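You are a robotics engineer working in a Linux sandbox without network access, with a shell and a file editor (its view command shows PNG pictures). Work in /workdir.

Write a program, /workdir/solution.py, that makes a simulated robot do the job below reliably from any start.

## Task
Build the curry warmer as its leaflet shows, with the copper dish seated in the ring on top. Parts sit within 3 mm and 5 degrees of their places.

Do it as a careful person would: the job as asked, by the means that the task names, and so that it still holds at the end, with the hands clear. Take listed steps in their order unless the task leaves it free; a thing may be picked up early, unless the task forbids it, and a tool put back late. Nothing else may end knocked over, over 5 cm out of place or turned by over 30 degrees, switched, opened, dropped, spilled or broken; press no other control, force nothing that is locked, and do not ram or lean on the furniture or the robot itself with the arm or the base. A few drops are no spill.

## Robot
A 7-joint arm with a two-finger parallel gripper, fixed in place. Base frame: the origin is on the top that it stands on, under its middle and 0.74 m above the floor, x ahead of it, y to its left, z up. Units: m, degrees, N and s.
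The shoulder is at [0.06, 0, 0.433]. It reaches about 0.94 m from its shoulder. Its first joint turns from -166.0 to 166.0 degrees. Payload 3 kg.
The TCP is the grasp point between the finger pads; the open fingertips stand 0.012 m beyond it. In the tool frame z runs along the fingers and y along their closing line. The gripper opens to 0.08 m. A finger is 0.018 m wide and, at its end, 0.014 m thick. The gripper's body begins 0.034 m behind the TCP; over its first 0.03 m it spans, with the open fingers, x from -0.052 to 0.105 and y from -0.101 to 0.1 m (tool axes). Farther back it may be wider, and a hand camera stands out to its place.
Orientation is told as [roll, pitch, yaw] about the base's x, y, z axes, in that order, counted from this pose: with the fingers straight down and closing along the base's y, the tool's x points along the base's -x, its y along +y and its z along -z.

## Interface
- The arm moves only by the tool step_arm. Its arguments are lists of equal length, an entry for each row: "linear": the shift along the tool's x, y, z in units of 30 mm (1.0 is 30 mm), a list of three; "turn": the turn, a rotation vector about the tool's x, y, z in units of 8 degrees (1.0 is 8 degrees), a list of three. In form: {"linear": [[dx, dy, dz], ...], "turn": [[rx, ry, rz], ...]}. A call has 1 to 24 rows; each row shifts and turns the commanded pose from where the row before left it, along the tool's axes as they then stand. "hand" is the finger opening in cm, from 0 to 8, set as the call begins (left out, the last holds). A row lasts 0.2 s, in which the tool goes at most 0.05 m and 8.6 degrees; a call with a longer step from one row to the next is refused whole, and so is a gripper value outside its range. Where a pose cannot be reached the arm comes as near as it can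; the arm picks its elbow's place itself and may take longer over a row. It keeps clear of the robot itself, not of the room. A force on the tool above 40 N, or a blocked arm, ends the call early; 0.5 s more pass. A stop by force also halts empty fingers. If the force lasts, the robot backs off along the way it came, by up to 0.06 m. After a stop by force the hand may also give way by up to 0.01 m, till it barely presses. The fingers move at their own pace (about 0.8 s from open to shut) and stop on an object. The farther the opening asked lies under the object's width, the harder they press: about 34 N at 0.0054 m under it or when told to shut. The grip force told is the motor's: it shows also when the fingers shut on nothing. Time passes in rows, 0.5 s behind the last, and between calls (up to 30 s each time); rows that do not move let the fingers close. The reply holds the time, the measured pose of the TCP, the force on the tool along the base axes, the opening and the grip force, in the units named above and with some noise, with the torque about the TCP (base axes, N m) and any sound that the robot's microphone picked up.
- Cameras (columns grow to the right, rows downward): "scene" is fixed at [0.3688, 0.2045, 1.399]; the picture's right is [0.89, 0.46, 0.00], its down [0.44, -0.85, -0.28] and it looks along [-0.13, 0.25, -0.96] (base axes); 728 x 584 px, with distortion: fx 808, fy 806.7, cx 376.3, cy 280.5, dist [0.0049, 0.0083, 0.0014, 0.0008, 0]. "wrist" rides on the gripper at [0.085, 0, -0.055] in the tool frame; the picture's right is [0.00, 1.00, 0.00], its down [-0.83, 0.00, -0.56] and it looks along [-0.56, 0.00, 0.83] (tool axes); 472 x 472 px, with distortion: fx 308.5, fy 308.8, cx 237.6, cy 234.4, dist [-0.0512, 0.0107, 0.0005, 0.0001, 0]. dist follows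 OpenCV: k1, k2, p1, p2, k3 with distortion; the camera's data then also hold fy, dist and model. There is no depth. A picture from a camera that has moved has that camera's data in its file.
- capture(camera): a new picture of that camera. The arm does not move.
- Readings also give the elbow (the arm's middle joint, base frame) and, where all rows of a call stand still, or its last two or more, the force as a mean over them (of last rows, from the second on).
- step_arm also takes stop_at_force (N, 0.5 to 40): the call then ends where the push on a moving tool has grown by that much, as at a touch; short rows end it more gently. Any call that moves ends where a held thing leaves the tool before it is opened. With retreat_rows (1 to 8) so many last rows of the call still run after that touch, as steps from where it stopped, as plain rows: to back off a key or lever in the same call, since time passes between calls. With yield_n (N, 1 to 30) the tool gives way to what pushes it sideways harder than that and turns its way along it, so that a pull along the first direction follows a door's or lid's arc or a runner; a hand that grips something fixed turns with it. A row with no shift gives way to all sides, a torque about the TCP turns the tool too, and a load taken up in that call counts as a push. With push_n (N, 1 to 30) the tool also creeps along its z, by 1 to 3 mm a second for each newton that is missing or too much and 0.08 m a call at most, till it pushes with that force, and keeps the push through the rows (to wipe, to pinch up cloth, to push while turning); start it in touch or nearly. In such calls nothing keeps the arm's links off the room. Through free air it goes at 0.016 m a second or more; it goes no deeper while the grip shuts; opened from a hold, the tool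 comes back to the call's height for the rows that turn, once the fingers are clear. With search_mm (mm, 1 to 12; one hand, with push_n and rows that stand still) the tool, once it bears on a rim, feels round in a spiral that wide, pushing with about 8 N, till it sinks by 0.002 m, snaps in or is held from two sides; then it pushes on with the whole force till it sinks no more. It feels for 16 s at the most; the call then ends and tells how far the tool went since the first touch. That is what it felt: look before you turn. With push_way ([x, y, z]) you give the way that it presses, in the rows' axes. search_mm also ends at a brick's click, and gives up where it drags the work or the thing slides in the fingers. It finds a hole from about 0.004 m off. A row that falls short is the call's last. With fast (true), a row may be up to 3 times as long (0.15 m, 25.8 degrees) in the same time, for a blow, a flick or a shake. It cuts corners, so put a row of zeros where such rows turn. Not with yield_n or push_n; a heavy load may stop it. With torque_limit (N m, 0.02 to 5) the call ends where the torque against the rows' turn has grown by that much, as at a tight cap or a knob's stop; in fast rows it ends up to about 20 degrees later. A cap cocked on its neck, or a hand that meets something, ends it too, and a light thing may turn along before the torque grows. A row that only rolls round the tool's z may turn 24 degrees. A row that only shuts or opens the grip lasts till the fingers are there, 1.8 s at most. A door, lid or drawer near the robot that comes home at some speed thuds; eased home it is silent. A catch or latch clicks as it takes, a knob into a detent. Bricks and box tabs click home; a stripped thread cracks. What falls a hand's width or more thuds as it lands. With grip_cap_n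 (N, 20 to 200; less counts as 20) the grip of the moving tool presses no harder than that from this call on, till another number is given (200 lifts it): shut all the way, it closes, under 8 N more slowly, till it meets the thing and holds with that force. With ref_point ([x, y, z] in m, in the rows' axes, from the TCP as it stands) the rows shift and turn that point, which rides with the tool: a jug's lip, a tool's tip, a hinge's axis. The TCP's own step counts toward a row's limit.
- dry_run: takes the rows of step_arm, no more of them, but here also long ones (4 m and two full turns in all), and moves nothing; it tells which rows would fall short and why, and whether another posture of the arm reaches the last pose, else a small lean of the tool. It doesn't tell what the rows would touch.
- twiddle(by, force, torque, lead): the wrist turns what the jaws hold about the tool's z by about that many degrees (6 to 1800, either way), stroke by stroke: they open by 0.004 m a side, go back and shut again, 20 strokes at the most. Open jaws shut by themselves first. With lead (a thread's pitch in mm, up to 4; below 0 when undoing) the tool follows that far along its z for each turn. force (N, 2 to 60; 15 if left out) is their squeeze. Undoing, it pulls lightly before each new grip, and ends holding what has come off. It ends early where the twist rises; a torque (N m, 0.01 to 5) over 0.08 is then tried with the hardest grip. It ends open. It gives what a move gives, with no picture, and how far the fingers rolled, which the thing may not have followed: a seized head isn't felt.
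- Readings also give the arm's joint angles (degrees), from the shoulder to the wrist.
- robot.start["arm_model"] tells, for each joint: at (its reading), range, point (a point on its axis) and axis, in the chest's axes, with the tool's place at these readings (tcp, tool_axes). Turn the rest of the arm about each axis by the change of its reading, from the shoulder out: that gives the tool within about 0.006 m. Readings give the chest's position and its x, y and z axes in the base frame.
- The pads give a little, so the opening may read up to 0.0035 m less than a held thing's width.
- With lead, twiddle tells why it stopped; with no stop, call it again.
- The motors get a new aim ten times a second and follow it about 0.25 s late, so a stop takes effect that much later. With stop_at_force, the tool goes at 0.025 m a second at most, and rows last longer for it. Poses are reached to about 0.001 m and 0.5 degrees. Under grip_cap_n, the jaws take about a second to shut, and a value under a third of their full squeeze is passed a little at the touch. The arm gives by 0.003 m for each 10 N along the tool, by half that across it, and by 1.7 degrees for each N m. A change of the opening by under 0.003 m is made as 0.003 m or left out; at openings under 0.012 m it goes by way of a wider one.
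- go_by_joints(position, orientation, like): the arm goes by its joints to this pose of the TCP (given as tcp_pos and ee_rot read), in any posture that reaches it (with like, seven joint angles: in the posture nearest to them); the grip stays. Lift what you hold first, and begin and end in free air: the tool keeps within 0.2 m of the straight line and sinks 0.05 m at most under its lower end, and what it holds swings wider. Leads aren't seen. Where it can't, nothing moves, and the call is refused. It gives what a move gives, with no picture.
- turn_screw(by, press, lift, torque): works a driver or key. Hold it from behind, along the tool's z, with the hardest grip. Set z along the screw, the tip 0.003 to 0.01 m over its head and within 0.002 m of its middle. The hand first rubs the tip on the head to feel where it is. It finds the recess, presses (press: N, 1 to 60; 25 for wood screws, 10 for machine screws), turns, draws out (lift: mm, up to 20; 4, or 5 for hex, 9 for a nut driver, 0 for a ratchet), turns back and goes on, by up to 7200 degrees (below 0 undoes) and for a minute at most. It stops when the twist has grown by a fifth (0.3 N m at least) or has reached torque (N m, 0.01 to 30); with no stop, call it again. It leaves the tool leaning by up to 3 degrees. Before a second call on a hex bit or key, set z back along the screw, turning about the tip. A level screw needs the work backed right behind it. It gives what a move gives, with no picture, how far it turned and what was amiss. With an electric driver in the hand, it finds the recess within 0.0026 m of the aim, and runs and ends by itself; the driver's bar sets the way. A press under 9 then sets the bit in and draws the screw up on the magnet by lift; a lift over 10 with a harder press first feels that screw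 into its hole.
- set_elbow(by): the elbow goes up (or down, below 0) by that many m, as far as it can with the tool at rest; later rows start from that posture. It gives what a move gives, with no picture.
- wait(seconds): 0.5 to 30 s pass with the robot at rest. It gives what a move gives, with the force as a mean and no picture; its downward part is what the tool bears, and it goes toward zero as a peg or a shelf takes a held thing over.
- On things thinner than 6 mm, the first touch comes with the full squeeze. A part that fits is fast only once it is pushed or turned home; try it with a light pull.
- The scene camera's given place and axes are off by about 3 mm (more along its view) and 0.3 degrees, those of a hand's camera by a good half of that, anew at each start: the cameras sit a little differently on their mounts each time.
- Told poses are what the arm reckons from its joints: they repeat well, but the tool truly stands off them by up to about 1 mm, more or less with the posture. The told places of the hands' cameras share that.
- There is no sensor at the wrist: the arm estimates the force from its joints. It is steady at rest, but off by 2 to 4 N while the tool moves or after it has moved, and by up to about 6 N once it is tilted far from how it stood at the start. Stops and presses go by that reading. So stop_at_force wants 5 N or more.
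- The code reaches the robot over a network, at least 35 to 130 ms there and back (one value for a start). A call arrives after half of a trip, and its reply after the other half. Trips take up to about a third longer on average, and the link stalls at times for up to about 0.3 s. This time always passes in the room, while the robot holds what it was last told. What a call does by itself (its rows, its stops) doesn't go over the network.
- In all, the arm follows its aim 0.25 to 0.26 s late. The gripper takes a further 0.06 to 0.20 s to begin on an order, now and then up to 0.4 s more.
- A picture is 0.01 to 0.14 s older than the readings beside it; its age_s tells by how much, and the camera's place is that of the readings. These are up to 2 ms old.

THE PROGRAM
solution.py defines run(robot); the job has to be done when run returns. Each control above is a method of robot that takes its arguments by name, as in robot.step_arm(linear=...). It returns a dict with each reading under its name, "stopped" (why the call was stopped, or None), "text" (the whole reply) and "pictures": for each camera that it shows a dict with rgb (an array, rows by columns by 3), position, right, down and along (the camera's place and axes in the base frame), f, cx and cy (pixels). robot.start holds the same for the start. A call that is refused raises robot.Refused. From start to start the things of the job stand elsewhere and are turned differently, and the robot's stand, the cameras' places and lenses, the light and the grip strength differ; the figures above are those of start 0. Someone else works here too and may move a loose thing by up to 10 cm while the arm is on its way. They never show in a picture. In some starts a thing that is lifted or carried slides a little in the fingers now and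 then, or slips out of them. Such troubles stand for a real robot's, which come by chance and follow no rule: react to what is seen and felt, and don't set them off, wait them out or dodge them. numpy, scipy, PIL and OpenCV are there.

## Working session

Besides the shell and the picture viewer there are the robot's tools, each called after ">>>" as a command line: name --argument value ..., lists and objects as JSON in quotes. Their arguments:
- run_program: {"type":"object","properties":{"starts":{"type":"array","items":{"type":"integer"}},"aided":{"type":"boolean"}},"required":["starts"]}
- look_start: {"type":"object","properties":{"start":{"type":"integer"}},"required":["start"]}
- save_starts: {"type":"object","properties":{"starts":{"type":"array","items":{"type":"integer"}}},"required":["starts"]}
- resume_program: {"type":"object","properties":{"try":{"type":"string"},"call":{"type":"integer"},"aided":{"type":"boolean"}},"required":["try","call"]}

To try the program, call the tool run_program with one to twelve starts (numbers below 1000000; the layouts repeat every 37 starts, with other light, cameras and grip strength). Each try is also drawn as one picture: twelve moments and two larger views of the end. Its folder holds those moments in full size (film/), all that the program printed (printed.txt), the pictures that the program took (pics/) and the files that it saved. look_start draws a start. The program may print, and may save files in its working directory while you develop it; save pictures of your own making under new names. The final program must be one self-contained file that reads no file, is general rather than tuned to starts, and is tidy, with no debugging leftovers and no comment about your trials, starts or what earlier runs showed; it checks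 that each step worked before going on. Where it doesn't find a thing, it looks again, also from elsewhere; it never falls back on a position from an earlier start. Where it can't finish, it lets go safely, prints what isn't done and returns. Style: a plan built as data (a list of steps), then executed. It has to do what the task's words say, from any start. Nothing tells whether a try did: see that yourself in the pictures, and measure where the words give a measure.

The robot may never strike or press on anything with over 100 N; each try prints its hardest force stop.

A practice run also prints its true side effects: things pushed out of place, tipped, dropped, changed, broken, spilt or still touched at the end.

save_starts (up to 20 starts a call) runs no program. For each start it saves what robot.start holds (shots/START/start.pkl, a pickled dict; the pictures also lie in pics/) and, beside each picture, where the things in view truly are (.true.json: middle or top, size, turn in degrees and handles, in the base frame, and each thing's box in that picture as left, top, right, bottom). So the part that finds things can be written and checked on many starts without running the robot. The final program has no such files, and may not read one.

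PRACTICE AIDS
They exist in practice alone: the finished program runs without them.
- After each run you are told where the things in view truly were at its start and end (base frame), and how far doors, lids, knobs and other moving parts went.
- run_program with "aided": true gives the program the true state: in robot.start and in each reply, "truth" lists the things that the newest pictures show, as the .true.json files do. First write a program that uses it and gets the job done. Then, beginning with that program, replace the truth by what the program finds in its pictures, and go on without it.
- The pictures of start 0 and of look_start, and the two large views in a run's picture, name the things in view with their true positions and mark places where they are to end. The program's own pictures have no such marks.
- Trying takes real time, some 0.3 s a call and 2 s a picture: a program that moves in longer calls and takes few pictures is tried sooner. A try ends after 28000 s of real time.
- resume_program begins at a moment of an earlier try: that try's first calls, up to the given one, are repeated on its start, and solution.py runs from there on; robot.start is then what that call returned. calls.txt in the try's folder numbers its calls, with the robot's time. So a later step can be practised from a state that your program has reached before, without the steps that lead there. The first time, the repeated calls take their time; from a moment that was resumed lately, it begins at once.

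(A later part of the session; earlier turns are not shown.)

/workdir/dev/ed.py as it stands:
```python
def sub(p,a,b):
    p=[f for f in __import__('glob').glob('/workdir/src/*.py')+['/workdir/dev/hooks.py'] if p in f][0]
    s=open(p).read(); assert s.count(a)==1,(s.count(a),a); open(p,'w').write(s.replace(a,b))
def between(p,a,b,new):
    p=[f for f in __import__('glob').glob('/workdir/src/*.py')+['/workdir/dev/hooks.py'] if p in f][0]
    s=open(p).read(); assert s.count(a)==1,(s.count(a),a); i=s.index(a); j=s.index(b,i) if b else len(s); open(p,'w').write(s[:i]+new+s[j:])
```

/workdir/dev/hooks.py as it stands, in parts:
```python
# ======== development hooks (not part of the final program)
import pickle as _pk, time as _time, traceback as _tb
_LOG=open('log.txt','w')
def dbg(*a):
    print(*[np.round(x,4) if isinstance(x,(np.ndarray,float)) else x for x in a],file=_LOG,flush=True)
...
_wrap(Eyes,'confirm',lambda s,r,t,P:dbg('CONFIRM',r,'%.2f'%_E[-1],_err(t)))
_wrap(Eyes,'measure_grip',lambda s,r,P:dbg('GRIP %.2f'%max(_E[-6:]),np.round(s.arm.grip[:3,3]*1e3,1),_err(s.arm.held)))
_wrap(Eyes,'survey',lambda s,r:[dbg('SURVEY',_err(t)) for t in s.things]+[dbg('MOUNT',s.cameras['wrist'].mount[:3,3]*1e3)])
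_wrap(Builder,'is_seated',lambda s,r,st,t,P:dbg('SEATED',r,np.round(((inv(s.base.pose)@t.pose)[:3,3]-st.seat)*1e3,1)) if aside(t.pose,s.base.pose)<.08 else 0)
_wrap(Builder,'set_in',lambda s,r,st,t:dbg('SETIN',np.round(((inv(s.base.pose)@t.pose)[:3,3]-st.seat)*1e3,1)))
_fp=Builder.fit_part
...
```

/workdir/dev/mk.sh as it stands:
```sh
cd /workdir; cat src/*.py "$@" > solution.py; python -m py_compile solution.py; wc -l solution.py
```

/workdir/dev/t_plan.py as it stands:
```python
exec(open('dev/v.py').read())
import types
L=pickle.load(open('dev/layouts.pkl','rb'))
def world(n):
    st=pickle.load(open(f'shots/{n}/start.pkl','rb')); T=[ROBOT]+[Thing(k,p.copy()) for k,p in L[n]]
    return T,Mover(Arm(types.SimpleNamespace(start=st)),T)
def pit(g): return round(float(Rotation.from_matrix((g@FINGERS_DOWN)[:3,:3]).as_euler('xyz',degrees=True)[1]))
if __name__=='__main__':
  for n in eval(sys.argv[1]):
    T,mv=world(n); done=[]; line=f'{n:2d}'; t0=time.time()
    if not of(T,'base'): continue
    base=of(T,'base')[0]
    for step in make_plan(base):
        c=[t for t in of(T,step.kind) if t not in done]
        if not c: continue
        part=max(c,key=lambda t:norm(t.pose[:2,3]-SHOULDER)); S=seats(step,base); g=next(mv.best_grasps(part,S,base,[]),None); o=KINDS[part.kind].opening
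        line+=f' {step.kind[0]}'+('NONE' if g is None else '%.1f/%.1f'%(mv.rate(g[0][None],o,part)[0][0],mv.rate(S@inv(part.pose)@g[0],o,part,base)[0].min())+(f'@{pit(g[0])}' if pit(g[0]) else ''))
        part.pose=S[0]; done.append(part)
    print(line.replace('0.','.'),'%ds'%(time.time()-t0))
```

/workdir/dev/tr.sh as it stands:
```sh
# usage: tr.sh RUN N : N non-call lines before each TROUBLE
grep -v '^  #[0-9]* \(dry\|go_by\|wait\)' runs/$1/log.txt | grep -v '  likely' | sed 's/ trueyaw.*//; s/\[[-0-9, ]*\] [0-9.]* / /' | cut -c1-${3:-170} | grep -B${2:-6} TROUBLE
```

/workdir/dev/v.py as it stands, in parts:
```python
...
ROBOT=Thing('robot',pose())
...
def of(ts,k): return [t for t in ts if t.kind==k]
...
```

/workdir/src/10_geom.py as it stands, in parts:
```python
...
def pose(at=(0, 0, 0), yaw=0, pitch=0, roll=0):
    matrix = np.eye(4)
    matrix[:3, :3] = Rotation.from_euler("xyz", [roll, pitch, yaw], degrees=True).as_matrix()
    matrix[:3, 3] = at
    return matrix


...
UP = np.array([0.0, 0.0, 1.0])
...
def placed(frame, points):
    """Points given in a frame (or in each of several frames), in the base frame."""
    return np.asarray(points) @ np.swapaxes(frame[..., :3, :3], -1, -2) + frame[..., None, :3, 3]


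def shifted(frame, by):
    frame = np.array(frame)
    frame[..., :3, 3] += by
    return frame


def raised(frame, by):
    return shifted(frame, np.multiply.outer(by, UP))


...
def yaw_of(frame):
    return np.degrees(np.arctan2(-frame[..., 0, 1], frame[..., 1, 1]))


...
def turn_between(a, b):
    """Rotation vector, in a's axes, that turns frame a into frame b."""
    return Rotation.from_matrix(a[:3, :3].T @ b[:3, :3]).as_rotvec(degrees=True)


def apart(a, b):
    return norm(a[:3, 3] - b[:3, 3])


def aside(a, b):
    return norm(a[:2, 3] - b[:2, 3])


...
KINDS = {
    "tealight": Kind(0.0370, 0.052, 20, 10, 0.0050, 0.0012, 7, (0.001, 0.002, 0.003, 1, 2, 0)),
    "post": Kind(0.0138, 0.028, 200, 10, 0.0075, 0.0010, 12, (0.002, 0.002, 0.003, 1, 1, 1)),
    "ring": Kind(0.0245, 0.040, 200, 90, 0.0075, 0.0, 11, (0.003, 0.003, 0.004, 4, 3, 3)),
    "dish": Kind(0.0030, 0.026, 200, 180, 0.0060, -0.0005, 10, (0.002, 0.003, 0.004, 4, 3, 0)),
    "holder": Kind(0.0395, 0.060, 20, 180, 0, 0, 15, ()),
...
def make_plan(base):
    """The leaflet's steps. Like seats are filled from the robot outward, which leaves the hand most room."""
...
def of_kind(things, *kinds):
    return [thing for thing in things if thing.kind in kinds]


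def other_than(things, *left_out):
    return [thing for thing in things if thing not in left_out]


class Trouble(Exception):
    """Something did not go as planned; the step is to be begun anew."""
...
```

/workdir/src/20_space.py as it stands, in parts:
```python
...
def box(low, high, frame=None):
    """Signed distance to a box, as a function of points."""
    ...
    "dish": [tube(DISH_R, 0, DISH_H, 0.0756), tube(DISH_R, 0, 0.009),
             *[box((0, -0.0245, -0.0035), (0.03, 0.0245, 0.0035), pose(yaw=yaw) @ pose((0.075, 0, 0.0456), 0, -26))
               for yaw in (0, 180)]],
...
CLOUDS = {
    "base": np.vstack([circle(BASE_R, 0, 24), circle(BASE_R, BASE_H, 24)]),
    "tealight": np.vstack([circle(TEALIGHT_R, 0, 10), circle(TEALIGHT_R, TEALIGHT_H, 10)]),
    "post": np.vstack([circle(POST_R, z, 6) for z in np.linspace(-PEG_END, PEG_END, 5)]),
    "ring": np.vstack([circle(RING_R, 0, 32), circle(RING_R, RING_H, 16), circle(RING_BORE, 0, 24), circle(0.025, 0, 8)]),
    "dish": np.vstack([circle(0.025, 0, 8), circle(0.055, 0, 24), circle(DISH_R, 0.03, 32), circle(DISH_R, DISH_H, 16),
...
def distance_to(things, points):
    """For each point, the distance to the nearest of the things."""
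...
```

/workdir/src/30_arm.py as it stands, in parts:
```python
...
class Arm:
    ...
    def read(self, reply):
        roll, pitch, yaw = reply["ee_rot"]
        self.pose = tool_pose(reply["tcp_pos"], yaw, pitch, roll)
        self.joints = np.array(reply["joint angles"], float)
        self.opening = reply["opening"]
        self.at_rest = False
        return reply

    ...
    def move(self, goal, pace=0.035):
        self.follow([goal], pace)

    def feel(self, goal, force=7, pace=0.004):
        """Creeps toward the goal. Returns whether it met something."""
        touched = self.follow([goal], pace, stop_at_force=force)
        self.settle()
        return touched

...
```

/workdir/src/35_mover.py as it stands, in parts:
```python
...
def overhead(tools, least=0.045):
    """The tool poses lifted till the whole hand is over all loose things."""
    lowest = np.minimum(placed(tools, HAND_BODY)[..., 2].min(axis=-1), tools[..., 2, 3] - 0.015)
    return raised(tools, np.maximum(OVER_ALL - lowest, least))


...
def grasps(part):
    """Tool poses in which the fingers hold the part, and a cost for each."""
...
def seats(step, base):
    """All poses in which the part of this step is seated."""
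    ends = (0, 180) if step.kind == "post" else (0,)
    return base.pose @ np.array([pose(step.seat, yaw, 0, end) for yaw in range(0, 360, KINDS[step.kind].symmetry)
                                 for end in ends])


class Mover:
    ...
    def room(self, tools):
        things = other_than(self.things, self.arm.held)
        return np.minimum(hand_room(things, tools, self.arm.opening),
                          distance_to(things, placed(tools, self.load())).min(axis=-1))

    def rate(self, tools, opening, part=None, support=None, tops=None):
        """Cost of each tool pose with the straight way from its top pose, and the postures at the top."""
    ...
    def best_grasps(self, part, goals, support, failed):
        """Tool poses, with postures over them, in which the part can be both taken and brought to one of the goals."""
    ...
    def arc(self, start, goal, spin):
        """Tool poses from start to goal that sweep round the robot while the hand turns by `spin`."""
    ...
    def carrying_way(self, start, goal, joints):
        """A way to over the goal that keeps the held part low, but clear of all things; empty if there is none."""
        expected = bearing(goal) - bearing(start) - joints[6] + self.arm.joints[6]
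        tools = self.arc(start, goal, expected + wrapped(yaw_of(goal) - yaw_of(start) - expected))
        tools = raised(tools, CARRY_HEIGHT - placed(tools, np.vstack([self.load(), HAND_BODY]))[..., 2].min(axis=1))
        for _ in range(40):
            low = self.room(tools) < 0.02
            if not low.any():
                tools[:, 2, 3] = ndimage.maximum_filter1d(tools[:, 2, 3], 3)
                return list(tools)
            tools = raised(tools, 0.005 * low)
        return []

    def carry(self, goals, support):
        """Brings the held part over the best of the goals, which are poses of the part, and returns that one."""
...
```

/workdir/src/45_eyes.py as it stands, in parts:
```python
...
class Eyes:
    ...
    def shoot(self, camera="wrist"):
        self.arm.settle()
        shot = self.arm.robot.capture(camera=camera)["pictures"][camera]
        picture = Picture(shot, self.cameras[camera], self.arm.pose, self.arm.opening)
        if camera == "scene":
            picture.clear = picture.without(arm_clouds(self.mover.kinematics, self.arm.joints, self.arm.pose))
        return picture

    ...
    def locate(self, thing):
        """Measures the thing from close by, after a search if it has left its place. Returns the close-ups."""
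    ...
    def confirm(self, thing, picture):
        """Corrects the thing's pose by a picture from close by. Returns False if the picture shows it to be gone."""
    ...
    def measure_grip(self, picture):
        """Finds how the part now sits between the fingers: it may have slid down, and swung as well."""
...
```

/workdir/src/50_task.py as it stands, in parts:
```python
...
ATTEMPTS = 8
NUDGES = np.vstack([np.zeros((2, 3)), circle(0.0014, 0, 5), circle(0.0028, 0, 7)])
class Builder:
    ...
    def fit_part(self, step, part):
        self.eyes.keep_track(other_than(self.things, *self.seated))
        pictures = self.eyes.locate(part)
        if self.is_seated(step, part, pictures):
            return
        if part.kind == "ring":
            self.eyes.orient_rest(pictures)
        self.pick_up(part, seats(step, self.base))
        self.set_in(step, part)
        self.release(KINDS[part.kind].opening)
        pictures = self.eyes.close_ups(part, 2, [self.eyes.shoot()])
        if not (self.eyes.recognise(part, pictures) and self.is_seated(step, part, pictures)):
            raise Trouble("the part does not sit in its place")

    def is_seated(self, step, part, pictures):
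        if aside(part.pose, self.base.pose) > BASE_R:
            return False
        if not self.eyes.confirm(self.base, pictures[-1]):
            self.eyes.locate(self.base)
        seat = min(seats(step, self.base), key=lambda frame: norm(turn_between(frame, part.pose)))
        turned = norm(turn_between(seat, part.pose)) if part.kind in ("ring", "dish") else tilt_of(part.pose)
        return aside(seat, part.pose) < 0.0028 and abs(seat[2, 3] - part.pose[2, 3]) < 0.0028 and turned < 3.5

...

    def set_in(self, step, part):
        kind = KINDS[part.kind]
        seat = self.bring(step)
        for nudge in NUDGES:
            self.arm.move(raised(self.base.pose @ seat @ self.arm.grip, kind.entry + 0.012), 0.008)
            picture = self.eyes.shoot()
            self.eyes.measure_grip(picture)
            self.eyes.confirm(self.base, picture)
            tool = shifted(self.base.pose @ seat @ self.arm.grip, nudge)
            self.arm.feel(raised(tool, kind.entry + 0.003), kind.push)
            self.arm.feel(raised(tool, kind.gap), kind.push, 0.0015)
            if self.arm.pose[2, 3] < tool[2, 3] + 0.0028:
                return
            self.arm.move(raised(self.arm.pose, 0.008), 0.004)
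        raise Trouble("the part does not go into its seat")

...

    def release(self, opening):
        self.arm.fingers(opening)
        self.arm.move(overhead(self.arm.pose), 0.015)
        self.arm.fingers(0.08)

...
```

```bash
cd /workdir && python - <<'E'
exec(open('dev/ed.py').read())
sub('20_','box((0, -0.0245, -0.0035), (0.03, 0.0245, 0.0035),','box((0, -0.0245, 0.0035), (0.031, 0.0245, 0.0035),')
between('50_','    def set_in(self','    def release','''    def set_in(self, step):
        kind = KINDS[step.kind]
        for nudge in NUDGES:
            tool = shifted(self.line_up(step) @ self.arm.grip, nudge)
            self.arm.feel(raised(tool, kind.entry + 0.003), kind.push)
            self.arm.feel(raised(tool, kind.gap), kind.push, 0.0015)
            if self.arm.pose[2, 3] < tool[2, 3] + 0.0028:
                return
            self.arm.move(raised(self.arm.pose, 0.012), 0.004)
        raise Trouble("the part does not go into its seat")

    def line_up(self, step):
        """Brings the held part close over its seat, measures both there, and returns the seat."""
        part, height = self.arm.held, KINDS[step.kind].entry + 0.012
        for _ in range(ATTEMPTS):
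            seat = self.nearest_seat(step, part)
            if aside(seat, part.pose) > 0.005 or norm(turn_between(seat, part.pose)) > 6:
                self.mover.carry(seats(step, self.base), self.base)
            else:
                self.arm.feel(raised(seat @ self.arm.grip, height))
            picture = self.eyes.shoot()
            self.eyes.measure_grip(picture)
            self.watch_base(picture)
            seat = self.nearest_seat(step, part)
            if apart(raised(seat, height), part.pose) < 0.003:
                return seat
        raise Trouble("the part does not stay over its seat")

    def nearest_seat(self, step, part):
        return min(seats(step, self.base), key=lambda seat: norm(turn_between(seat, part.pose)))

    def watch_base(self, picture):
        """Finds the base again, with all that stands on it, if the picture shows that it has been moved."""
        if not self.eyes.confirm(self.base, picture):
            before = self.base.pose
            self.arm.move(overhead(self.arm.pose, 0.08), 0.015)
            self.eyes.locate(self.base)
            self.base.pose = self.base.pose @ pose(yaw=180 * round((yaw_of(before) - yaw_of(self.base.pose)) / 180))
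            for thing in self.seated:
                thing.pose = self.base.pose @ inv(before) @ thing.pose

''')
sub('50_','self.set_in(step, part)','self.set_in(step)')
sub('50_','''        if not self.eyes.confirm(self.base, pictures[-1]):
            self.eyes.locate(self.base)
        seat = min(seats(step, self.base), key=lambda frame: norm(turn_between(frame, part.pose)))
''','''        self.watch_base(pictures[-1])
        seat = self.nearest_seat(step, part)
''')
sub('35_','''            low = self.room(tools) < 0.02
''','''            low = np.minimum(self.room(tools), self.room(raised(tools, -0.009))) < 0.02
''')
sub('hooks',"lambda s,r,st,t:dbg('SETIN',np.round(((inv(s.base.pose)@t.pose)","lambda s,r,st:dbg('SETIN',np.round(((inv(s.base.pose)@s.arm.held.pose)")
sub('hooks',"max(_E[-6:])","_E[-1]")
sub('hooks',"import pickle as _pk,","np.set_printoptions(suppress=True)\nimport pickle as _pk,")
E
cat > dev/t_lying.py <<'E'
exec(open('dev/t_plan.py').read().split("if __name__")[0])
rng=np.random.default_rng(int(sys.argv[1])); tot=bad=0
for n in range(int(sys.argv[1])%2,37,2):
    T,mv=world(n)
    if not of(T,'base') or len(of(T,'post'))<4 or len(of(T,'tealight'))<2: continue
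    base=of(T,'base')[0]; done=[]; line=f'{n:2d}'
    for step in make_plan(base)[:6]:
        part=max([t for t in of(T,step.kind) if t not in done],key=lambda t:distance_to([ROBOT],t.pose[:3,3])); S=seats(step,base); o=KINDS[part.kind].opening
        tr=mv.arc(part.pose,S[0],0)[:,:3,3]*(1,1,0)+.012*UP; near=distance_to(of_kind(T,'ring','dish','rest'),tr).min(); nr=distance_to([ROBOT],tr+.07*UP).min()
        if near<.03: line+=f' [{step.kind[0]} passes {near*1e3:.0f}]'
        if nr<distance_to([ROBOT],tr[0]+.07*UP)-.005 and nr<.09: line+=f' [{step.kind[0]} robot {nr*1e3:.0f}]'
        if step.kind=='post':
            while True:
                c=tr[rng.integers(len(tr))]+np.r_[rng.normal(0,.025,2),0]; c[2]=.025 if norm(c[:2]-base.pose[:2,3])<.075 else .007
                part.pose=pose(c,rng.uniform(0,360),90)
                if distance_to(other_than(T,part),placed(part.pose,CLOUDS['post'])).min()>-.0005: break
            g=next(mv.best_grasps(part,S,base,[]),None); tot+=1
            if g is None:
                bad+=1; anyg=np.isfinite(mv.rate(grasps(part)[0],o,part)[0]).any(); nn=min(other_than(T,part),key=lambda t:distance_to([t],placed(part.pose,CLOUDS['post'])+.004*UP*(c[2]>.01)).min())
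                line+=f' NONE(relay={anyg},{nn.kind} {distance_to([nn],c)*1e3:.0f},z{c[2]*1e3:.0f},robot {distance_to([ROBOT],c+.07*UP)*1e3:.0f})'
            else: line+=' %.1f@%d'%(mv.rate(g[0][None],o,part)[0][0],pit(g[0]))
        part.pose=S[0]; done.append(part)
    print(line,flush=True)
print(bad,tot)
E
sh dev/mk.sh dev/hooks.py; export OMP_NUM_THREADS=1; python dev/t_lying.py 0 > /tmp/l0 2>&1 & python dev/t_lying.py 1 > /tmp/l1 2>&1; wait; cat /tmp/l0 /tmp/l1
```

```text
1479 solution.py
 0 1.4@-22 2.2@-22 2.5@-22 2.6@-22
 2 2.4@-22 NONE(relay=True,base 7,z25,robot 252) 3.3@-22 NONE(relay=False,base 7,z25,robot 369)
 4 2.2@-22 1.5@-22 1.5@-22 4.9@-15
 6 2.6@-22 1.4@-15 2.1@-22 6.2@-22
 8 1.6@-22 NONE(relay=False,base 43,z7,robot 248) 0.9@-22 [p passes 7] NONE(relay=False,rest 5,z7,robot 265)
10 1.7@-22 1.8@-22 2.5@-22 2.0@-22
12 3.5@-32 3.4@-32 1.4@-22 3.6@-32
14 1.1@-15 5.0@45 NONE(relay=True,rest 72,z7,robot 255) [p passes 22] 4.3@-22
16 [t passes 18] 1.0@-15 NONE(relay=False,base 22,z7,robot 283) 1.8@-22 1.4@-22
18 NONE(relay=False,base 8,z7,robot 260) 3.0@52 2.4@-22 0.9@-22
20 [t passes 2] NONE(relay=False,tealight 9,z25,robot 367) 2.3@-22 NONE(relay=True,base 55,z7,robot 270) NONE(relay=False,holder 11,z7,robot 9)
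22 3.4@-22 NONE(relay=False,holder 8,z7,robot 157) NONE(relay=False,ring 33,z7,robot 260) 1.5@-15
24 3.1@52 1.1@-15 2.9@-22 2.3@-22
28 1.5@-22 1.4@-22 3.9@45 2.5@45
30 1.6@-22 1.6@-15 3.8@-22 2.4@-22
32 NONE(relay=False,holder 42,z7,robot 296) 2.9@-22 NONE(relay=True,base 37,z7,robot 280) 3.0@-22
34 1.4@-22 2.7@-22 NONE(relay=False,post 23,z7,robot 91) 1.6@-22
36 [t passes -2] [p robot 62] 2.6@-22 [p robot 69] NONE(relay=False,base 18,z7,robot 35) NONE(relay=True,ring 44,z7,robot 184) 0.5@-15
17 72
 1 2.5@-22 1.6@-22 3.6@-22 2.0@-22
 3 [t passes -2] 1.4@-22 3.4@-32 2.2@-22 NONE(relay=False,holder 26,z7,robot 206)
 5 NONE(relay=False,holder 17,z7,robot 201) 2.9@-22 NONE(relay=False,base 7,z25,robot 282) 2.9@-15
 7 [t passes -0] NONE(relay=False,base 21,z7,robot 167) 2.3@-22 4.2@45 1.4@-15
 9 2.4@-22 NONE(relay=False,tealight 11,z25,robot 352) 1.0@-15 0.5@-15
11 [t passes 2] 2.3@-22 1.1@-15 NONE(relay=False,holder 13,z7,robot 81) NONE(relay=False,base 7,z25,robot 395)
13 NONE(relay=False,holder 48,z7,robot 182) 2.1@-22 2.2@-22 2.6@-22
15 1.0@-22 2.5@-22 5.9@45 4.1@45
17 NONE(relay=False,holder 9,z7,robot 222) NONE(relay=False,base 10,z7,robot 316) NONE(relay=False,base 7,z25,robot 396) [p passes 22] 2.9@-15
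19 1.4@-22 4.0@-22 NONE(relay=False,base 7,z25,robot 370) NONE(relay=False,base 44,z7,robot 208)
21 2.7@45 NONE(relay=False,holder 22,z7,robot 277) 1.4@-22 1.2@-15
23 2.2@-22 4.4@-15 NONE(relay=False,base 82,z7,robot 92) 4.0@-22
25 2.3@-22 2.5@-15 1.0@-15 NONE(relay=False,holder 33,z7,robot 235)
29 2.6@-22 1.6@-22 2.7@-22 2.2@-22
31 [t passes 2] 1.4@-22 NONE(relay=False,holder 51,z7,robot 208) 1.0@-15 0.6@-15
33 1.6@-22 1.6@-22 NONE(relay=False,base 27,z7,robot 346) 3.8@-22
35 3.0@-15 1.8@-22 1.6@-15 [p passes 19] NONE(relay=False,ring 15,z7,robot 177)
19 68
```

>>> run_program --starts '[2,7,11,19,23,26,36,21]' --aided true

```text
start 2: the program ran to its end; ended at 681 s after 485 calls; force stops 0; side effects: none; picture: runs/012_start2/film.png
truly, at the start (base frame, m): warmer base middle [0.174, -0.45, 0.009], turned 82.0 degrees; brass post middle [0.026, -0.206, 0.047], turned -89.0 degrees; brass post middle [0.027, -0.25, 0.047], turned -89.0 degrees; brass post middle [0.028, -0.294, 0.047], turned -89.0 degrees; brass post middle [0.028, -0.338, 0.047], turned -89.0 degrees; red tealight middle [0.093, -0.206, 0.008], turned -102.0 degrees; red tealight middle [0.31, -0.457, 0.008], turned -164.0 degrees; top ring middle [0.358, -0.268, 0.018], turned -88.0 degrees; copper curry dish middle [0.182, -0.675, 0.032], turned 158.0 degrees; ring rest middle [0.358, -0.268, 0.007], turned -88.0 degrees; curry warmer leaflet middle [0.565, -0.449, 0.133], turned -91.0 degrees; post holder middle [0.027, -0.272, 0.009], turned -89.0 degrees
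truly, at the end (base frame, m): warmer base middle [0.174, -0.45, 0.009], turned 82.0 degrees; brass post middle [0.135, -0.398, 0.047], turned -58.0 degrees; top ring middle [0.175, -0.449, 0.08], turned -98.0 degrees; copper curry dish middle [0.174, -0.449, 0.11], turned -98.0 degrees; post holder middle [0.028, -0.272, 0.009], turned -89.0 degrees
post 4: the part does not sit in its place
copper dish: the part does not sit in its place
The curry warmer is built.

start 7: the program ran to its end; ended at 239 s after 215 calls; force stops 0; side effects: none; picture: runs/012_start7/film.png
truly, at the start (base frame, m): warmer base middle [0.305, 0.431, 0.009], turned 114.0 degrees; brass post middle [0.055, 0.266, 0.047], turned 24.0 degrees; brass post middle [0.096, 0.284, 0.047], turned 24.0 degrees; brass post middle [0.136, 0.302, 0.047], turned 24.0 degrees; brass post middle [0.176, 0.319, 0.047], turned 24.0 degrees; red tealight middle [-0.098, 0.288, 0.008], turned 134.0 degrees; red tealight middle [0.209, 0.552, 0.008], turned 114.0 degrees; top ring middle [-0.005, 0.469, 0.018], turned 68.0 degrees; copper curry dish middle [0.242, 0.703, 0.032], turned 131.0 degrees; ring rest middle [-0.005, 0.469, 0.007], turned 68.0 degrees; post holder middle [0.116, 0.293, 0.009], turned 24.0 degrees; curry warmer leaflet middle [-0.135, 0.758, 0.133], turned 45.0 degrees
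truly, at the end (base frame, m): warmer base middle [0.305, 0.431, 0.009], turned 114.0 degrees; brass post middle [0.055, 0.266, 0.047], turned 24.0 degrees; brass post middle [0.096, 0.284, 0.047], turned 24.0 degrees; brass post middle [0.136, 0.302, 0.047], turned 24.0 degrees; brass post middle [0.176, 0.319, 0.047], turned 24.0 degrees; red tealight middle [-0.154, 0.222, 0.008], turned 132.0 degrees; red tealight middle [0.316, 0.407, 0.021], turned 88.0 degrees; top ring middle [-0.005, 0.469, 0.018], turned 68.0 degrees; copper curry dish middle [0.242, 0.703, 0.032], turned 131.0 degrees; mill drawer middle [-0.121, 0.176, 0.018], turned 45.0 degrees; bridge bar middle [-0.237, 0.244, 0.018], turned 45.0 degrees; red crank middle [-0.273, 0.285, 0.025], turned 45.0 degrees; mill parts rest middle [-0.276, 0.283, 0.007], turned 45.0 degrees; ring rest middle [-0.005, 0.469, 0.007], turned 68.0 degrees; nylon washer middle [-0.339, 0.304, 0.016], turned 45.0 degrees; post holder middle [0.116, 0.293, 0.009], turned 24.0 degrees
tealight 2: the part is no longer where it was seen
tealight 2: the hand cannot get at the part
tealight 2: the hand cannot get at the part
tealight 2: the hand cannot get at the part
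tealight 2: the hand cannot get at the part
tealight 2: the hand cannot get at the part
tealight 2: the hand cannot get at the part
tealight 2: the hand cannot get at the part
Not done: tealight 2, post 1, post 2, post 3, post 4, top ring, copper dish (tealight 2 failed 8 times).

start 11: the program ran to its end; ended at 501 s after 397 calls; force stops 0; side effects: none; picture: runs/012_start11/film.png
truly, at the start (base frame, m): warmer base middle [0.137, 0.549, 0.009], turned 52.0 degrees; brass post middle [0.121, 0.24, 0.047], turned 69.0 degrees; brass post middle [0.136, 0.281, 0.047], turned 69.0 degrees; brass post middle [0.152, 0.322, 0.047], turned 69.0 degrees; brass post middle [0.168, 0.363, 0.047], turned 69.0 degrees; red tealight middle [-0.122, 0.286, 0.008], turned -34.0 degrees; red tealight middle [0.261, 0.426, 0.008], turned 85.0 degrees; top ring middle [-0.122, 0.452, 0.018], turned 48.0 degrees; copper curry dish middle [0.206, 0.786, 0.032], turned 43.0 degrees; ring rest middle [-0.122, 0.452, 0.007], turned 48.0 degrees; bridge bar middle [-0.237, 0.244, 0.018], turned 45.0 degrees; red crank middle [-0.273, 0.285, 0.025], turned 45.0 degrees; mill parts rest middle [-0.276, 0.283, 0.007], turned 45.0 degrees; mill drawer middle [-0.121, 0.176, 0.018], turned 45.0 degrees; nylon washer middle [-0.339, 0.304, 0.016], turned 45.0 degrees; post holder middle [0.144, 0.301, 0.009], turned 69.0 degrees
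truly, at the end (base frame, m): warmer base middle [0.137, 0.549, 0.009], turned 52.0 degrees; brass post middle [0.2, 0.557, 0.047], turned 64.0 degrees; brass post middle [0.144, 0.485, 0.047], turned 83.0 degrees; top ring middle [0.137, 0.549, 0.08], turned 52.0 degrees; copper curry dish middle [0.137, 0.55, 0.11], turned 52.0 degrees; post holder middle [0.148, 0.301, 0.009], turned 69.0 degrees
The curry warmer is built.

start 19: the program ran to its end; ended at 438 s after 345 calls; force stops 0; side effects: none; picture: runs/012_start19/film.png
truly, at the start (base frame, m): warmer base middle [0.483, 0.232, 0.009], turned -7.0 degrees; brass post middle [0.164, 0.174, 0.047], turned 32.0 degrees; brass post middle [0.201, 0.197, 0.047], turned 32.0 degrees; brass post middle [0.238, 0.221, 0.047], turned 32.0 degrees; brass post middle [0.275, 0.244, 0.047], turned 32.0 degrees; red tealight middle [0.535, 0.072, 0.008], turned -2.0 degrees; red tealight middle [0.391, 0.366, 0.008], turned 176.0 degrees; top ring middle [0.217, 0.405, 0.018], turned -1.0 degrees; copper curry dish middle [0.67, 0.261, 0.032], turned -91.0 degrees; post holder middle [0.22, 0.209, 0.009], turned 32.0 degrees
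truly, at the end (base frame, m): warmer base middle [0.483, 0.232, 0.009], turned -7.0 degrees; brass post middle [0.164, 0.174, 0.047], turned 32.0 degrees; brass post middle [0.433, 0.192, 0.047], turned 38.0 degrees; brass post middle [0.277, 0.228, 0.025], turned 101.0 degrees; brass post middle [0.275, 0.244, 0.047], turned 32.0 degrees; red tealight middle [0.456, 0.235, 0.021], turned 31.0 degrees; red tealight middle [0.51, 0.229, 0.021], turned 168.0 degrees; top ring middle [0.217, 0.405, 0.018], turned -1.0 degrees; copper curry dish middle [0.67, 0.261, 0.032], turned -91.0 degrees; post holder middle [0.22, 0.209, 0.009], turned 32.0 degrees
post 1: the hand cannot get at the part
post 1: the hand cannot get at the part
post 1: the hand cannot get at the part
post 2: the hand cannot get at the part
post 2: the hand cannot get at the part
post 2: the hand cannot get at the part
post 2: the hand cannot get at the part
post 2: the hand cannot get at the part
post 2: the hand cannot get at the part
post 2: the hand cannot get at the part
post 2: the hand cannot get at the part
Not done: post 2, post 3, post 4, top ring, copper dish (post 2 failed 8 times).

start 23: the program ran to its end; ended at 705 s after 546 calls; force stops 0; side effects: none; picture: runs/012_start23/film.png
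truly, at the start (base frame, m): warmer base middle [0.103, -0.379, 0.009], turned -170.0 degrees; brass post middle [0.183, -0.118, 0.047], turned -99.0 degrees; brass post middle [0.176, -0.162, 0.047], turned -99.0 degrees; brass post middle [0.169, -0.205, 0.047], turned -99.0 degrees; brass post middle [0.162, -0.248, 0.047], turned -99.0 degrees; red tealight middle [0.351, -0.297, 0.008], turned -117.0 degrees; red tealight middle [0.415, -0.38, 0.008], turned -131.0 degrees; top ring middle [0.324, -0.119, 0.018], turned -89.0 degrees; copper curry dish middle [0.344, -0.55, 0.032], turned -43.0 degrees
truly, at the end (base frame, m): warmer base middle [0.103, -0.379, 0.009], turned -170.0 degrees; brass post middle [0.067, -0.431, 0.047], turned -134.0 degrees; top ring middle [0.103, -0.379, 0.08], turned -80.0 degrees; copper curry dish middle [0.103, -0.379, 0.11], turned 10.0 degrees; post holder middle [0.174, -0.182, 0.009], turned -100.0 degrees
tealight 1: the part is no longer where it was seen
post 4: the part does not sit in its place
The curry warmer is built.

start 26: the program ran to its end; ended at 480 s after 392 calls; force stops 0; side effects: none; picture: runs/012_start26/film.png
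truly, at the start (base frame, m): warmer base middle [0.378, 0.206, 0.009], turned 86.0 degrees; brass post middle [0.118, 0.231, 0.047], turned 3.0 degrees; brass post middle [0.162, 0.234, 0.047], turned 3.0 degrees; brass post middle [0.206, 0.236, 0.047], turned 3.0 degrees; brass post middle [0.25, 0.238, 0.047], turned 3.0 degrees; red tealight middle [0.299, 0.077, 0.008], turned 180.0 degrees; top ring middle [0.187, 0.391, 0.018], turned -1.0 degrees; copper curry dish middle [0.637, 0.181, 0.032], turned -148.0 degrees; post holder middle [0.184, 0.235, 0.009], turned 3.0 degrees
truly, at the end (base frame, m): warmer base middle [0.378, 0.206, 0.009], turned 86.0 degrees; brass post middle [0.419, 0.158, 0.047], turned -10.0 degrees; top ring middle [0.378, 0.206, 0.08], turned -5.0 degrees; copper curry dish middle [0.378, 0.206, 0.11], turned -95.0 degrees
The curry warmer is built.

start 36: the program crashed; ended at 34 s after 25 calls; force stops 0; side effects: none; picture: runs/012_start36/film.png
truly, at the start (base frame, m): warmer base middle [0.262, 0.207, 0.009], turned -88.0 degrees; brass post middle [0.164, 0.481, 0.047], turned -66.0 degrees; brass post middle [0.182, 0.441, 0.047], turned -66.0 degrees; brass post middle [0.199, 0.401, 0.047], turned -66.0 degrees; brass post middle [0.217, 0.361, 0.047], turned -66.0 degrees; red tealight middle [0.403, 0.171, 0.008], turned -32.0 degrees; red tealight middle [0.423, 0.529, 0.008], turned -78.0 degrees; top ring middle [0.388, 0.402, 0.018], turned -90.0 degrees; copper curry dish middle [0.401, -0.012, 0.032], turned 75.0 degrees; post holder middle [0.191, 0.421, 0.009], turned -66.0 degrees; ring rest middle [0.388, 0.402, 0.007], turned -90.0 degrees; mill drawer middle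 [0.21, 0.661, 0.018], turned -90.0 degrees; bridge bar middle [0.34, 0.695, 0.018], turned -90.0 degrees; red crank middle [0.395, 0.691, 0.025], turned -90.0 degrees; mill parts rest middle [0.395, 0.695, 0.007], turned -90.0 degrees
truly, at the end (base frame, m): warmer base middle [0.262, 0.207, 0.009], turned -88.0 degrees; brass post middle [0.164, 0.481, 0.047], turned -66.0 degrees; brass post middle [0.182, 0.441, 0.047], turned -66.0 degrees; brass post middle [0.199, 0.401, 0.047], turned -66.0 degrees; brass post middle [0.217, 0.361, 0.047], turned -66.0 degrees; red tealight middle [0.403, 0.171, 0.008], turned -32.0 degrees; red tealight middle [0.423, 0.529, 0.008], turned -78.0 degrees; top ring middle [0.388, 0.402, 0.018], turned -90.0 degrees; copper curry dish middle [0.401, -0.012, 0.032], turned 75.0 degrees; post holder middle [0.191, 0.421, 0.009], turned -66.0 degrees; ring rest middle [0.388, 0.402, 0.007], turned -90.0 degrees
survey: there is no place to look from
Traceback (most recent call last):
  File "solution.py", line 1475, in run
    try: _run(spy)
         ~~~~^^^^^
  File "solution.py", line 1407, in run
    Builder(robot).build()
    ~~~~~~~~~~~~~~~~~~~~^^
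  File "solution.py", line 1242, in build
    self.persist("survey", self.survey)
    ~~~~~~~~~~~~^^^^^^^^^^^^^^^^^^^^^^^
  File "solution.py", line 1255, in persist
    return action()
  File "solution.py", line 1263, in survey
    self.base = self.eyes.survey()
                ~~~~~~~~~~~~~~~~^^
  File "solution.py", line 1451, in w
    r=g(s,*a,**k); after(s,r,*a); return r
  File "solution.py", line 1079, in survey
    self.calibrate(base, pictures[1::2])
                         ^^^^^^^^
UnboundLocalError: cannot access local variable 'pictures' where it is not associated with a value

start 21: the program ran to its end; ended at 502 s after 379 calls; force stops 0; side effects: none; picture: runs/012_start21/film.png
truly, at the start (base frame, m): warmer base middle [0.377, -0.069, 0.009], turned -134.0 degrees; brass post middle [0.454, 0.249, 0.047], turned -123.0 degrees; brass post middle [0.43, 0.212, 0.047], turned -123.0 degrees; brass post middle [0.406, 0.175, 0.047], turned -123.0 degrees; brass post middle [0.382, 0.138, 0.047], turned -123.0 degrees; red tealight middle [0.484, 0.141, 0.008], turned -62.0 degrees; red tealight middle [0.312, 0.084, 0.008], turned 147.0 degrees; top ring middle [0.587, -0.006, 0.018], turned -140.0 degrees; copper curry dish middle [0.226, -0.248, 0.032], turned 43.0 degrees; post holder middle [0.418, 0.193, 0.009], turned -123.0 degrees; mill drawer middle [0.616, 0.319, 0.018], turned -135.0 degrees; bridge bar middle [0.732, 0.251, 0.018], turned -135.0 degrees; ring rest middle [0.587, -0.006, 0.007], turned -140.0 degrees; red crank middle [0.768, 0.21, 0.025], turned -135.0 degrees; mill parts rest middle [0.771, 0.212, 0.007], turned -135.0 degrees
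truly, at the end (base frame, m): warmer base middle [0.377, -0.069, 0.009], turned -134.0 degrees; brass post middle [0.313, -0.07, 0.047], turned -177.0 degrees; brass post middle [0.377, -0.005, 0.047], turned -138.0 degrees; brass post middle [0.378, -0.133, 0.047], turned -151.0 degrees; brass post middle [0.441, -0.068, 0.047], turned -132.0 degrees; red tealight middle [0.359, -0.088, 0.021], turned -16.0 degrees; red tealight middle [0.396, -0.05, 0.021], turned 142.0 degrees; top ring middle [0.378, -0.069, 0.08], turned 136.0 degrees; copper curry dish middle [0.376, -0.07, 0.11], turned 45.0 degrees; curry warmer leaflet middle [0.605, -0.271, 0.133], turned -136.0 degrees
truly, parts that move: food waste caddy lid turns from 0 (shut) to 108 (open) degrees: -0 at the start, -0 to -0 on the way, -0 at the end
The curry warmer is built.
```

```bash
cd /workdir && cat runs/012_start36/log.txt | cut -c1-170 | head -50; sh dev/tr.sh 012_start19 3 | head -60
```

```text
  #0 PIC 0 scene __init__
  #0 PIC 1 wrist __init__
  #2 PIC 2 scene __init__/__init__
  #3 step_arm 1 {'hand': 8.0} [0.2505, 0.3871, 0.2934] [0.0, 0.0, 0.0] F [0.0, 0.0, 0.0] 0.0799 0.0 [60, -7, 4, 150, 1, 37, 63] 2.1  
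  #5 go_by_joints   [0.4171, 0.0463, 0.4203] [0.1, 21.9, 7.4] F [2.1, 2.4, 1.4] 0.0799 0.1 [8, -18, 0, 137, 0, 83, 0] 5.6  
  #7 PIC 3 wrist survey/survey/overviews
  #8 PIC 4 scene survey/survey/overviews
  #9 go_by_joints   [0.2638, 0.2966, 0.42] [0.0, 21.7, 55.7] F [1.9, 1.5, 1.8] 0.0799 0.1 [54, -18, 2, 137, 0, 83, -1] 9.3  
  #11 PIC 5 wrist survey/survey/overviews
  #12 PIC 6 scene survey/survey/overviews
   likely leaflet [([-0.31, 0.365, 0.0], 0, 0.88)]
   likely base [([0.8, 0.62, 0.0], 0, 0.26)]
   likely ring [([0.924, 0.488, 0.014], 0, 0.54)]
   likely dish [([0.98, 0.38, 0.0], 0, 0.5)]
   likely tealight [([0.875, -0.055, 0.0], 0, 0.32)]
   likely tealight [([0.8, 0.05, 0.0], 0, 0.32)]
   likely leaflet [([-0.31, 0.365, 0.0], 0, 0.88)]
   likely base [([0.8, 0.62, 0.0], 0, 0.26)]
   likely ring [([0.924, 0.488, 0.014], 0, 0.54)]
   likely dish [([0.98, 0.38, 0.0], 0, 0.5)]
   likely tealight [([0.875, -0.055, 0.0], 0, 0.32)]
   likely tealight [([0.8, 0.05, 0.0], 0, 0.32)]
   likely leaflet [([-0.31, 0.365, 0.0], 0, 0.88)]
   likely base [([0.8, 0.62, 0.0], 0, 0.26)]
   likely ring [([0.924, 0.488, 0.014], 0, 0.54)]
   likely dish [([0.98, 0.38, 0.0], 0, 0.5)]
   likely tealight [([0.875, -0.055, 0.0], 0, 0.32)]
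   likely tealight [([0.8, 0.05, 0.0], 0, 0.32)]
   likely leaflet [([-0.31, 0.365, 0.0], 0, 0.88)]
   likely base [([0.8, 0.62, 0.0], 0, 0.26)]
   likely ring [([0.924, 0.488, 0.014], 0, 0.54)]
   likely dish [([0.98, 0.38, 0.0], 0, 0.5)]
   likely tealight [([0.875, -0.055, 0.0], 0, 0.32)]
   likely tealight [([0.8, 0.05, 0.0], 0, 0.32)]
  #13 step_arm 1 {'hand': 8.0} [0.2641, 0.2964, 0.4199] [0.1, 21.7, 55.5] F [1.8, 1.4, 1.8] 0.0799 0.0 [53, -18, 2, 137, 0, 83, -1] 24.5  
  #15 step_arm 3  [0.2645, 0.2963, 0.4652] [0.1, 21.6, 55.5] F [-0.4, 0.7, 1.0] 0.0799 0.0 [53, -20, 2, 132, 1, 90, -1] 26.9  
  #16 step_arm 1 {'hand': 8.0} [0.2645, 0.2964, 0.4649] [0.1, 21.7, 55.5] F [-0.4, 0.7, 1.0] 0.0799 0.1 [53, -20, 2, 132, 1, 90, -1] 27.7  
  #18 step_arm 1 {'hand': 8.0} [0.2645, 0.2964, 0.4649] [0.1, 21.7, 55.5] F [-0.5, 0.7, 1.0] 0.0799 0.1 [53, -20, 2, 132, 1, 90, -1] 29.7  
  #20 go_by_joints   [0.2646, 0.2965, 0.4192] [0.1, 22.0, 55.6] F [-0.6, 1.3, 2.2] 0.0799 0.0 [53, -18, 2, 137, 1, 83, -1] 32.0  
  #22 PIC 7 wrist survey/survey/overviews
  #23 PIC 8 scene survey/survey/overviews
real time 45.3158 cpu 13.4885
  #24 PIC 9 wrist 
  #25 PIC 10 scene 
RECOGNISE True post at [0.1626 0.1724 0.0501] yaw 50.1 tilt 0.0 ERR [-1.4 -1.6  3.1]
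  #126 step_arm 1 {'hand': 2.8000000000000003} [0.2342, 0.1415, 0.1422] [0.6, 69.9, -19.4] F [-1.3, -3.8, 2.1] 0.0281 0.0   
  #128 step_arm 1 {'hand': 6.0} [0.2342, 0.1415, 0.1421] [0.6, 69.9, -19.4] F [-1.3, -3.7, 2.1] 0.0601 0.1   
TROUBLE the hand cannot get at the part
--
   merit post edge 0.36 colour 0.25 [0.1715 0.1822 0.0323] 50
RECOGNISE True post at [0.162  0.172  0.0467] yaw 132.4 tilt 0.0 ERR [-2.  -2.  -0.3]
  #144 step_arm 1 {'hand': 2.8000000000000003} [0.1822, 0.2061, 0.1269] [-0.1, -20.1, -120.0] F [1.8, -2.0, 1.7] 0.0284 0.0   
TROUBLE the hand cannot get at the part
--
   merit post edge 0.30 colour 0.76 [0.1366 0.1711 0.0385] 69
RECOGNISE True post at [0.1621 0.1723 0.0498] yaw 42.3 tilt 0.0 ERR [-1.9 -1.7  2.8]
  #160 step_arm 1 {'hand': 2.8000000000000003} [0.2337, 0.146, 0.1418] [0.0, 70.0, -19.9] F [-1.4, -3.4, 1.5] 0.0284 0.0   
TROUBLE the hand cannot get at the part
--
   merit post edge 0.45 colour 0.38 [0.159  0.1724 0.0106] 90
RECOGNISE True post at [0.162  0.1712 0.0454] yaw 94.9 tilt 0.6 ERR [-2.  -2.8 -1.6]
  #225 step_arm 1 {'hand': 2.8000000000000003} [0.0823, 0.2485, 0.1421] [0.1, 69.9, 119.9] F [0.8, -1.2, 3.9] 0.0281 0.1   
TROUBLE the hand cannot get at the part
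--
   merit post edge 0.30 colour 0.54 [0.1372 0.1587 0.0403] 67
RECOGNISE True post at [0.1622 0.1723 0.0496] yaw 50.4 tilt 0.0 ERR [-1.8 -1.7  2.6]
  #239 step_arm 1 {'hand': 2.8000000000000003} [0.2338, 0.145, 0.1419] [0.1, 70.0, -19.8] F [-2.4, -3.7, -0.1] 0.0281 0.1   
TROUBLE the hand cannot get at the part
--
   merit post edge 0.41 colour 0.46 [0.1498 0.152  0.0333] 69
RECOGNISE True post at [0.1622 0.1723 0.0484] yaw 128.3 tilt 0.0 ERR [-1.8 -1.7  1.4]
  #255 step_arm 1 {'hand': 2.8000000000000003} [0.1822, 0.2062, 0.126] [0.1, -19.8, -119.9] F [0.6, -3.3, 1.9] 0.0277 0.0   
TROUBLE the hand cannot get at the part
--
   merit post edge 0.39 colour 0.44 [0.1396 0.1622 0.015 ] 72
RECOGNISE True post at [0.1624 0.1723 0.05  ] yaw 51.3 tilt 0.0 ERR [-1.6 -1.7  3. ]
  #271 step_arm 1 {'hand': 2.8000000000000003} [0.234, 0.1462, 0.1419] [0.6, 70.0, -19.5] F [-1.4, -2.5, 1.2] 0.0277 0.1   
TROUBLE the hand cannot get at the part
--
   merit post edge 0.36 colour 0.36 [0.1497 0.1514 0.0142] 73
RECOGNISE True post at [0.1621 0.1724 0.0487] yaw 120.6 tilt 0.0 ERR [-1.9 -1.6  1.7]
  #287 step_arm 1 {'hand': 2.8000000000000003} [0.1821, 0.2064, 0.1268] [0.0, -20.2, -120.1] F [-1.2, -0.9, 0.5] 0.0281 0.0   
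TROUBLE the hand cannot get at the part
--
   merit post edge 0.00 colour 0.51 [0.1376 0.1821 0.0068] 90
RECOGNISE True post at [0.1625 0.1722 0.0504] yaw 48.1 tilt 0.0 ERR [-1.5 -1.8  3.4]
  #303 step_arm 1 {'hand': 2.8000000000000003} [0.2339, 0.1463, 0.1418] [-0.1, 69.9, -20.2] F [0.3, -3.4, -0.3] 0.0281 0.1   
TROUBLE the hand cannot get at the part
--
   merit post edge 0.41 colour 0.49 [0.1525 0.1543 0.037 ] 69
RECOGNISE True post at [0.162  0.1722 0.049 ] yaw 122.7 tilt 0.0 ERR [-2.  -1.8  2. ]
  #319 step_arm 1 {'hand': 2.8000000000000003} [0.1822, 0.2062, 0.127] [0.1, -20.2, -119.9] F [-1.1, -1.2, 3.2] 0.0281 0.1   
TROUBLE the hand cannot get at the part
--
   merit post edge 0.38 colour 0.43 [0.1393 0.1621 0.0137] 73
RECOGNISE True post at [0.1625 0.1725 0.0502] yaw 53.5 tilt 0.0 ERR [-1.5 -1.5  3.2]
  #335 step_arm 1 {'hand': 2.8000000000000003} [0.234, 0.146, 0.142] [0.2, 70.0, -19.7] F [-1.1, -4.0, 0.3] 0.0277 0.1   
TROUBLE the hand cannot get at the part
```

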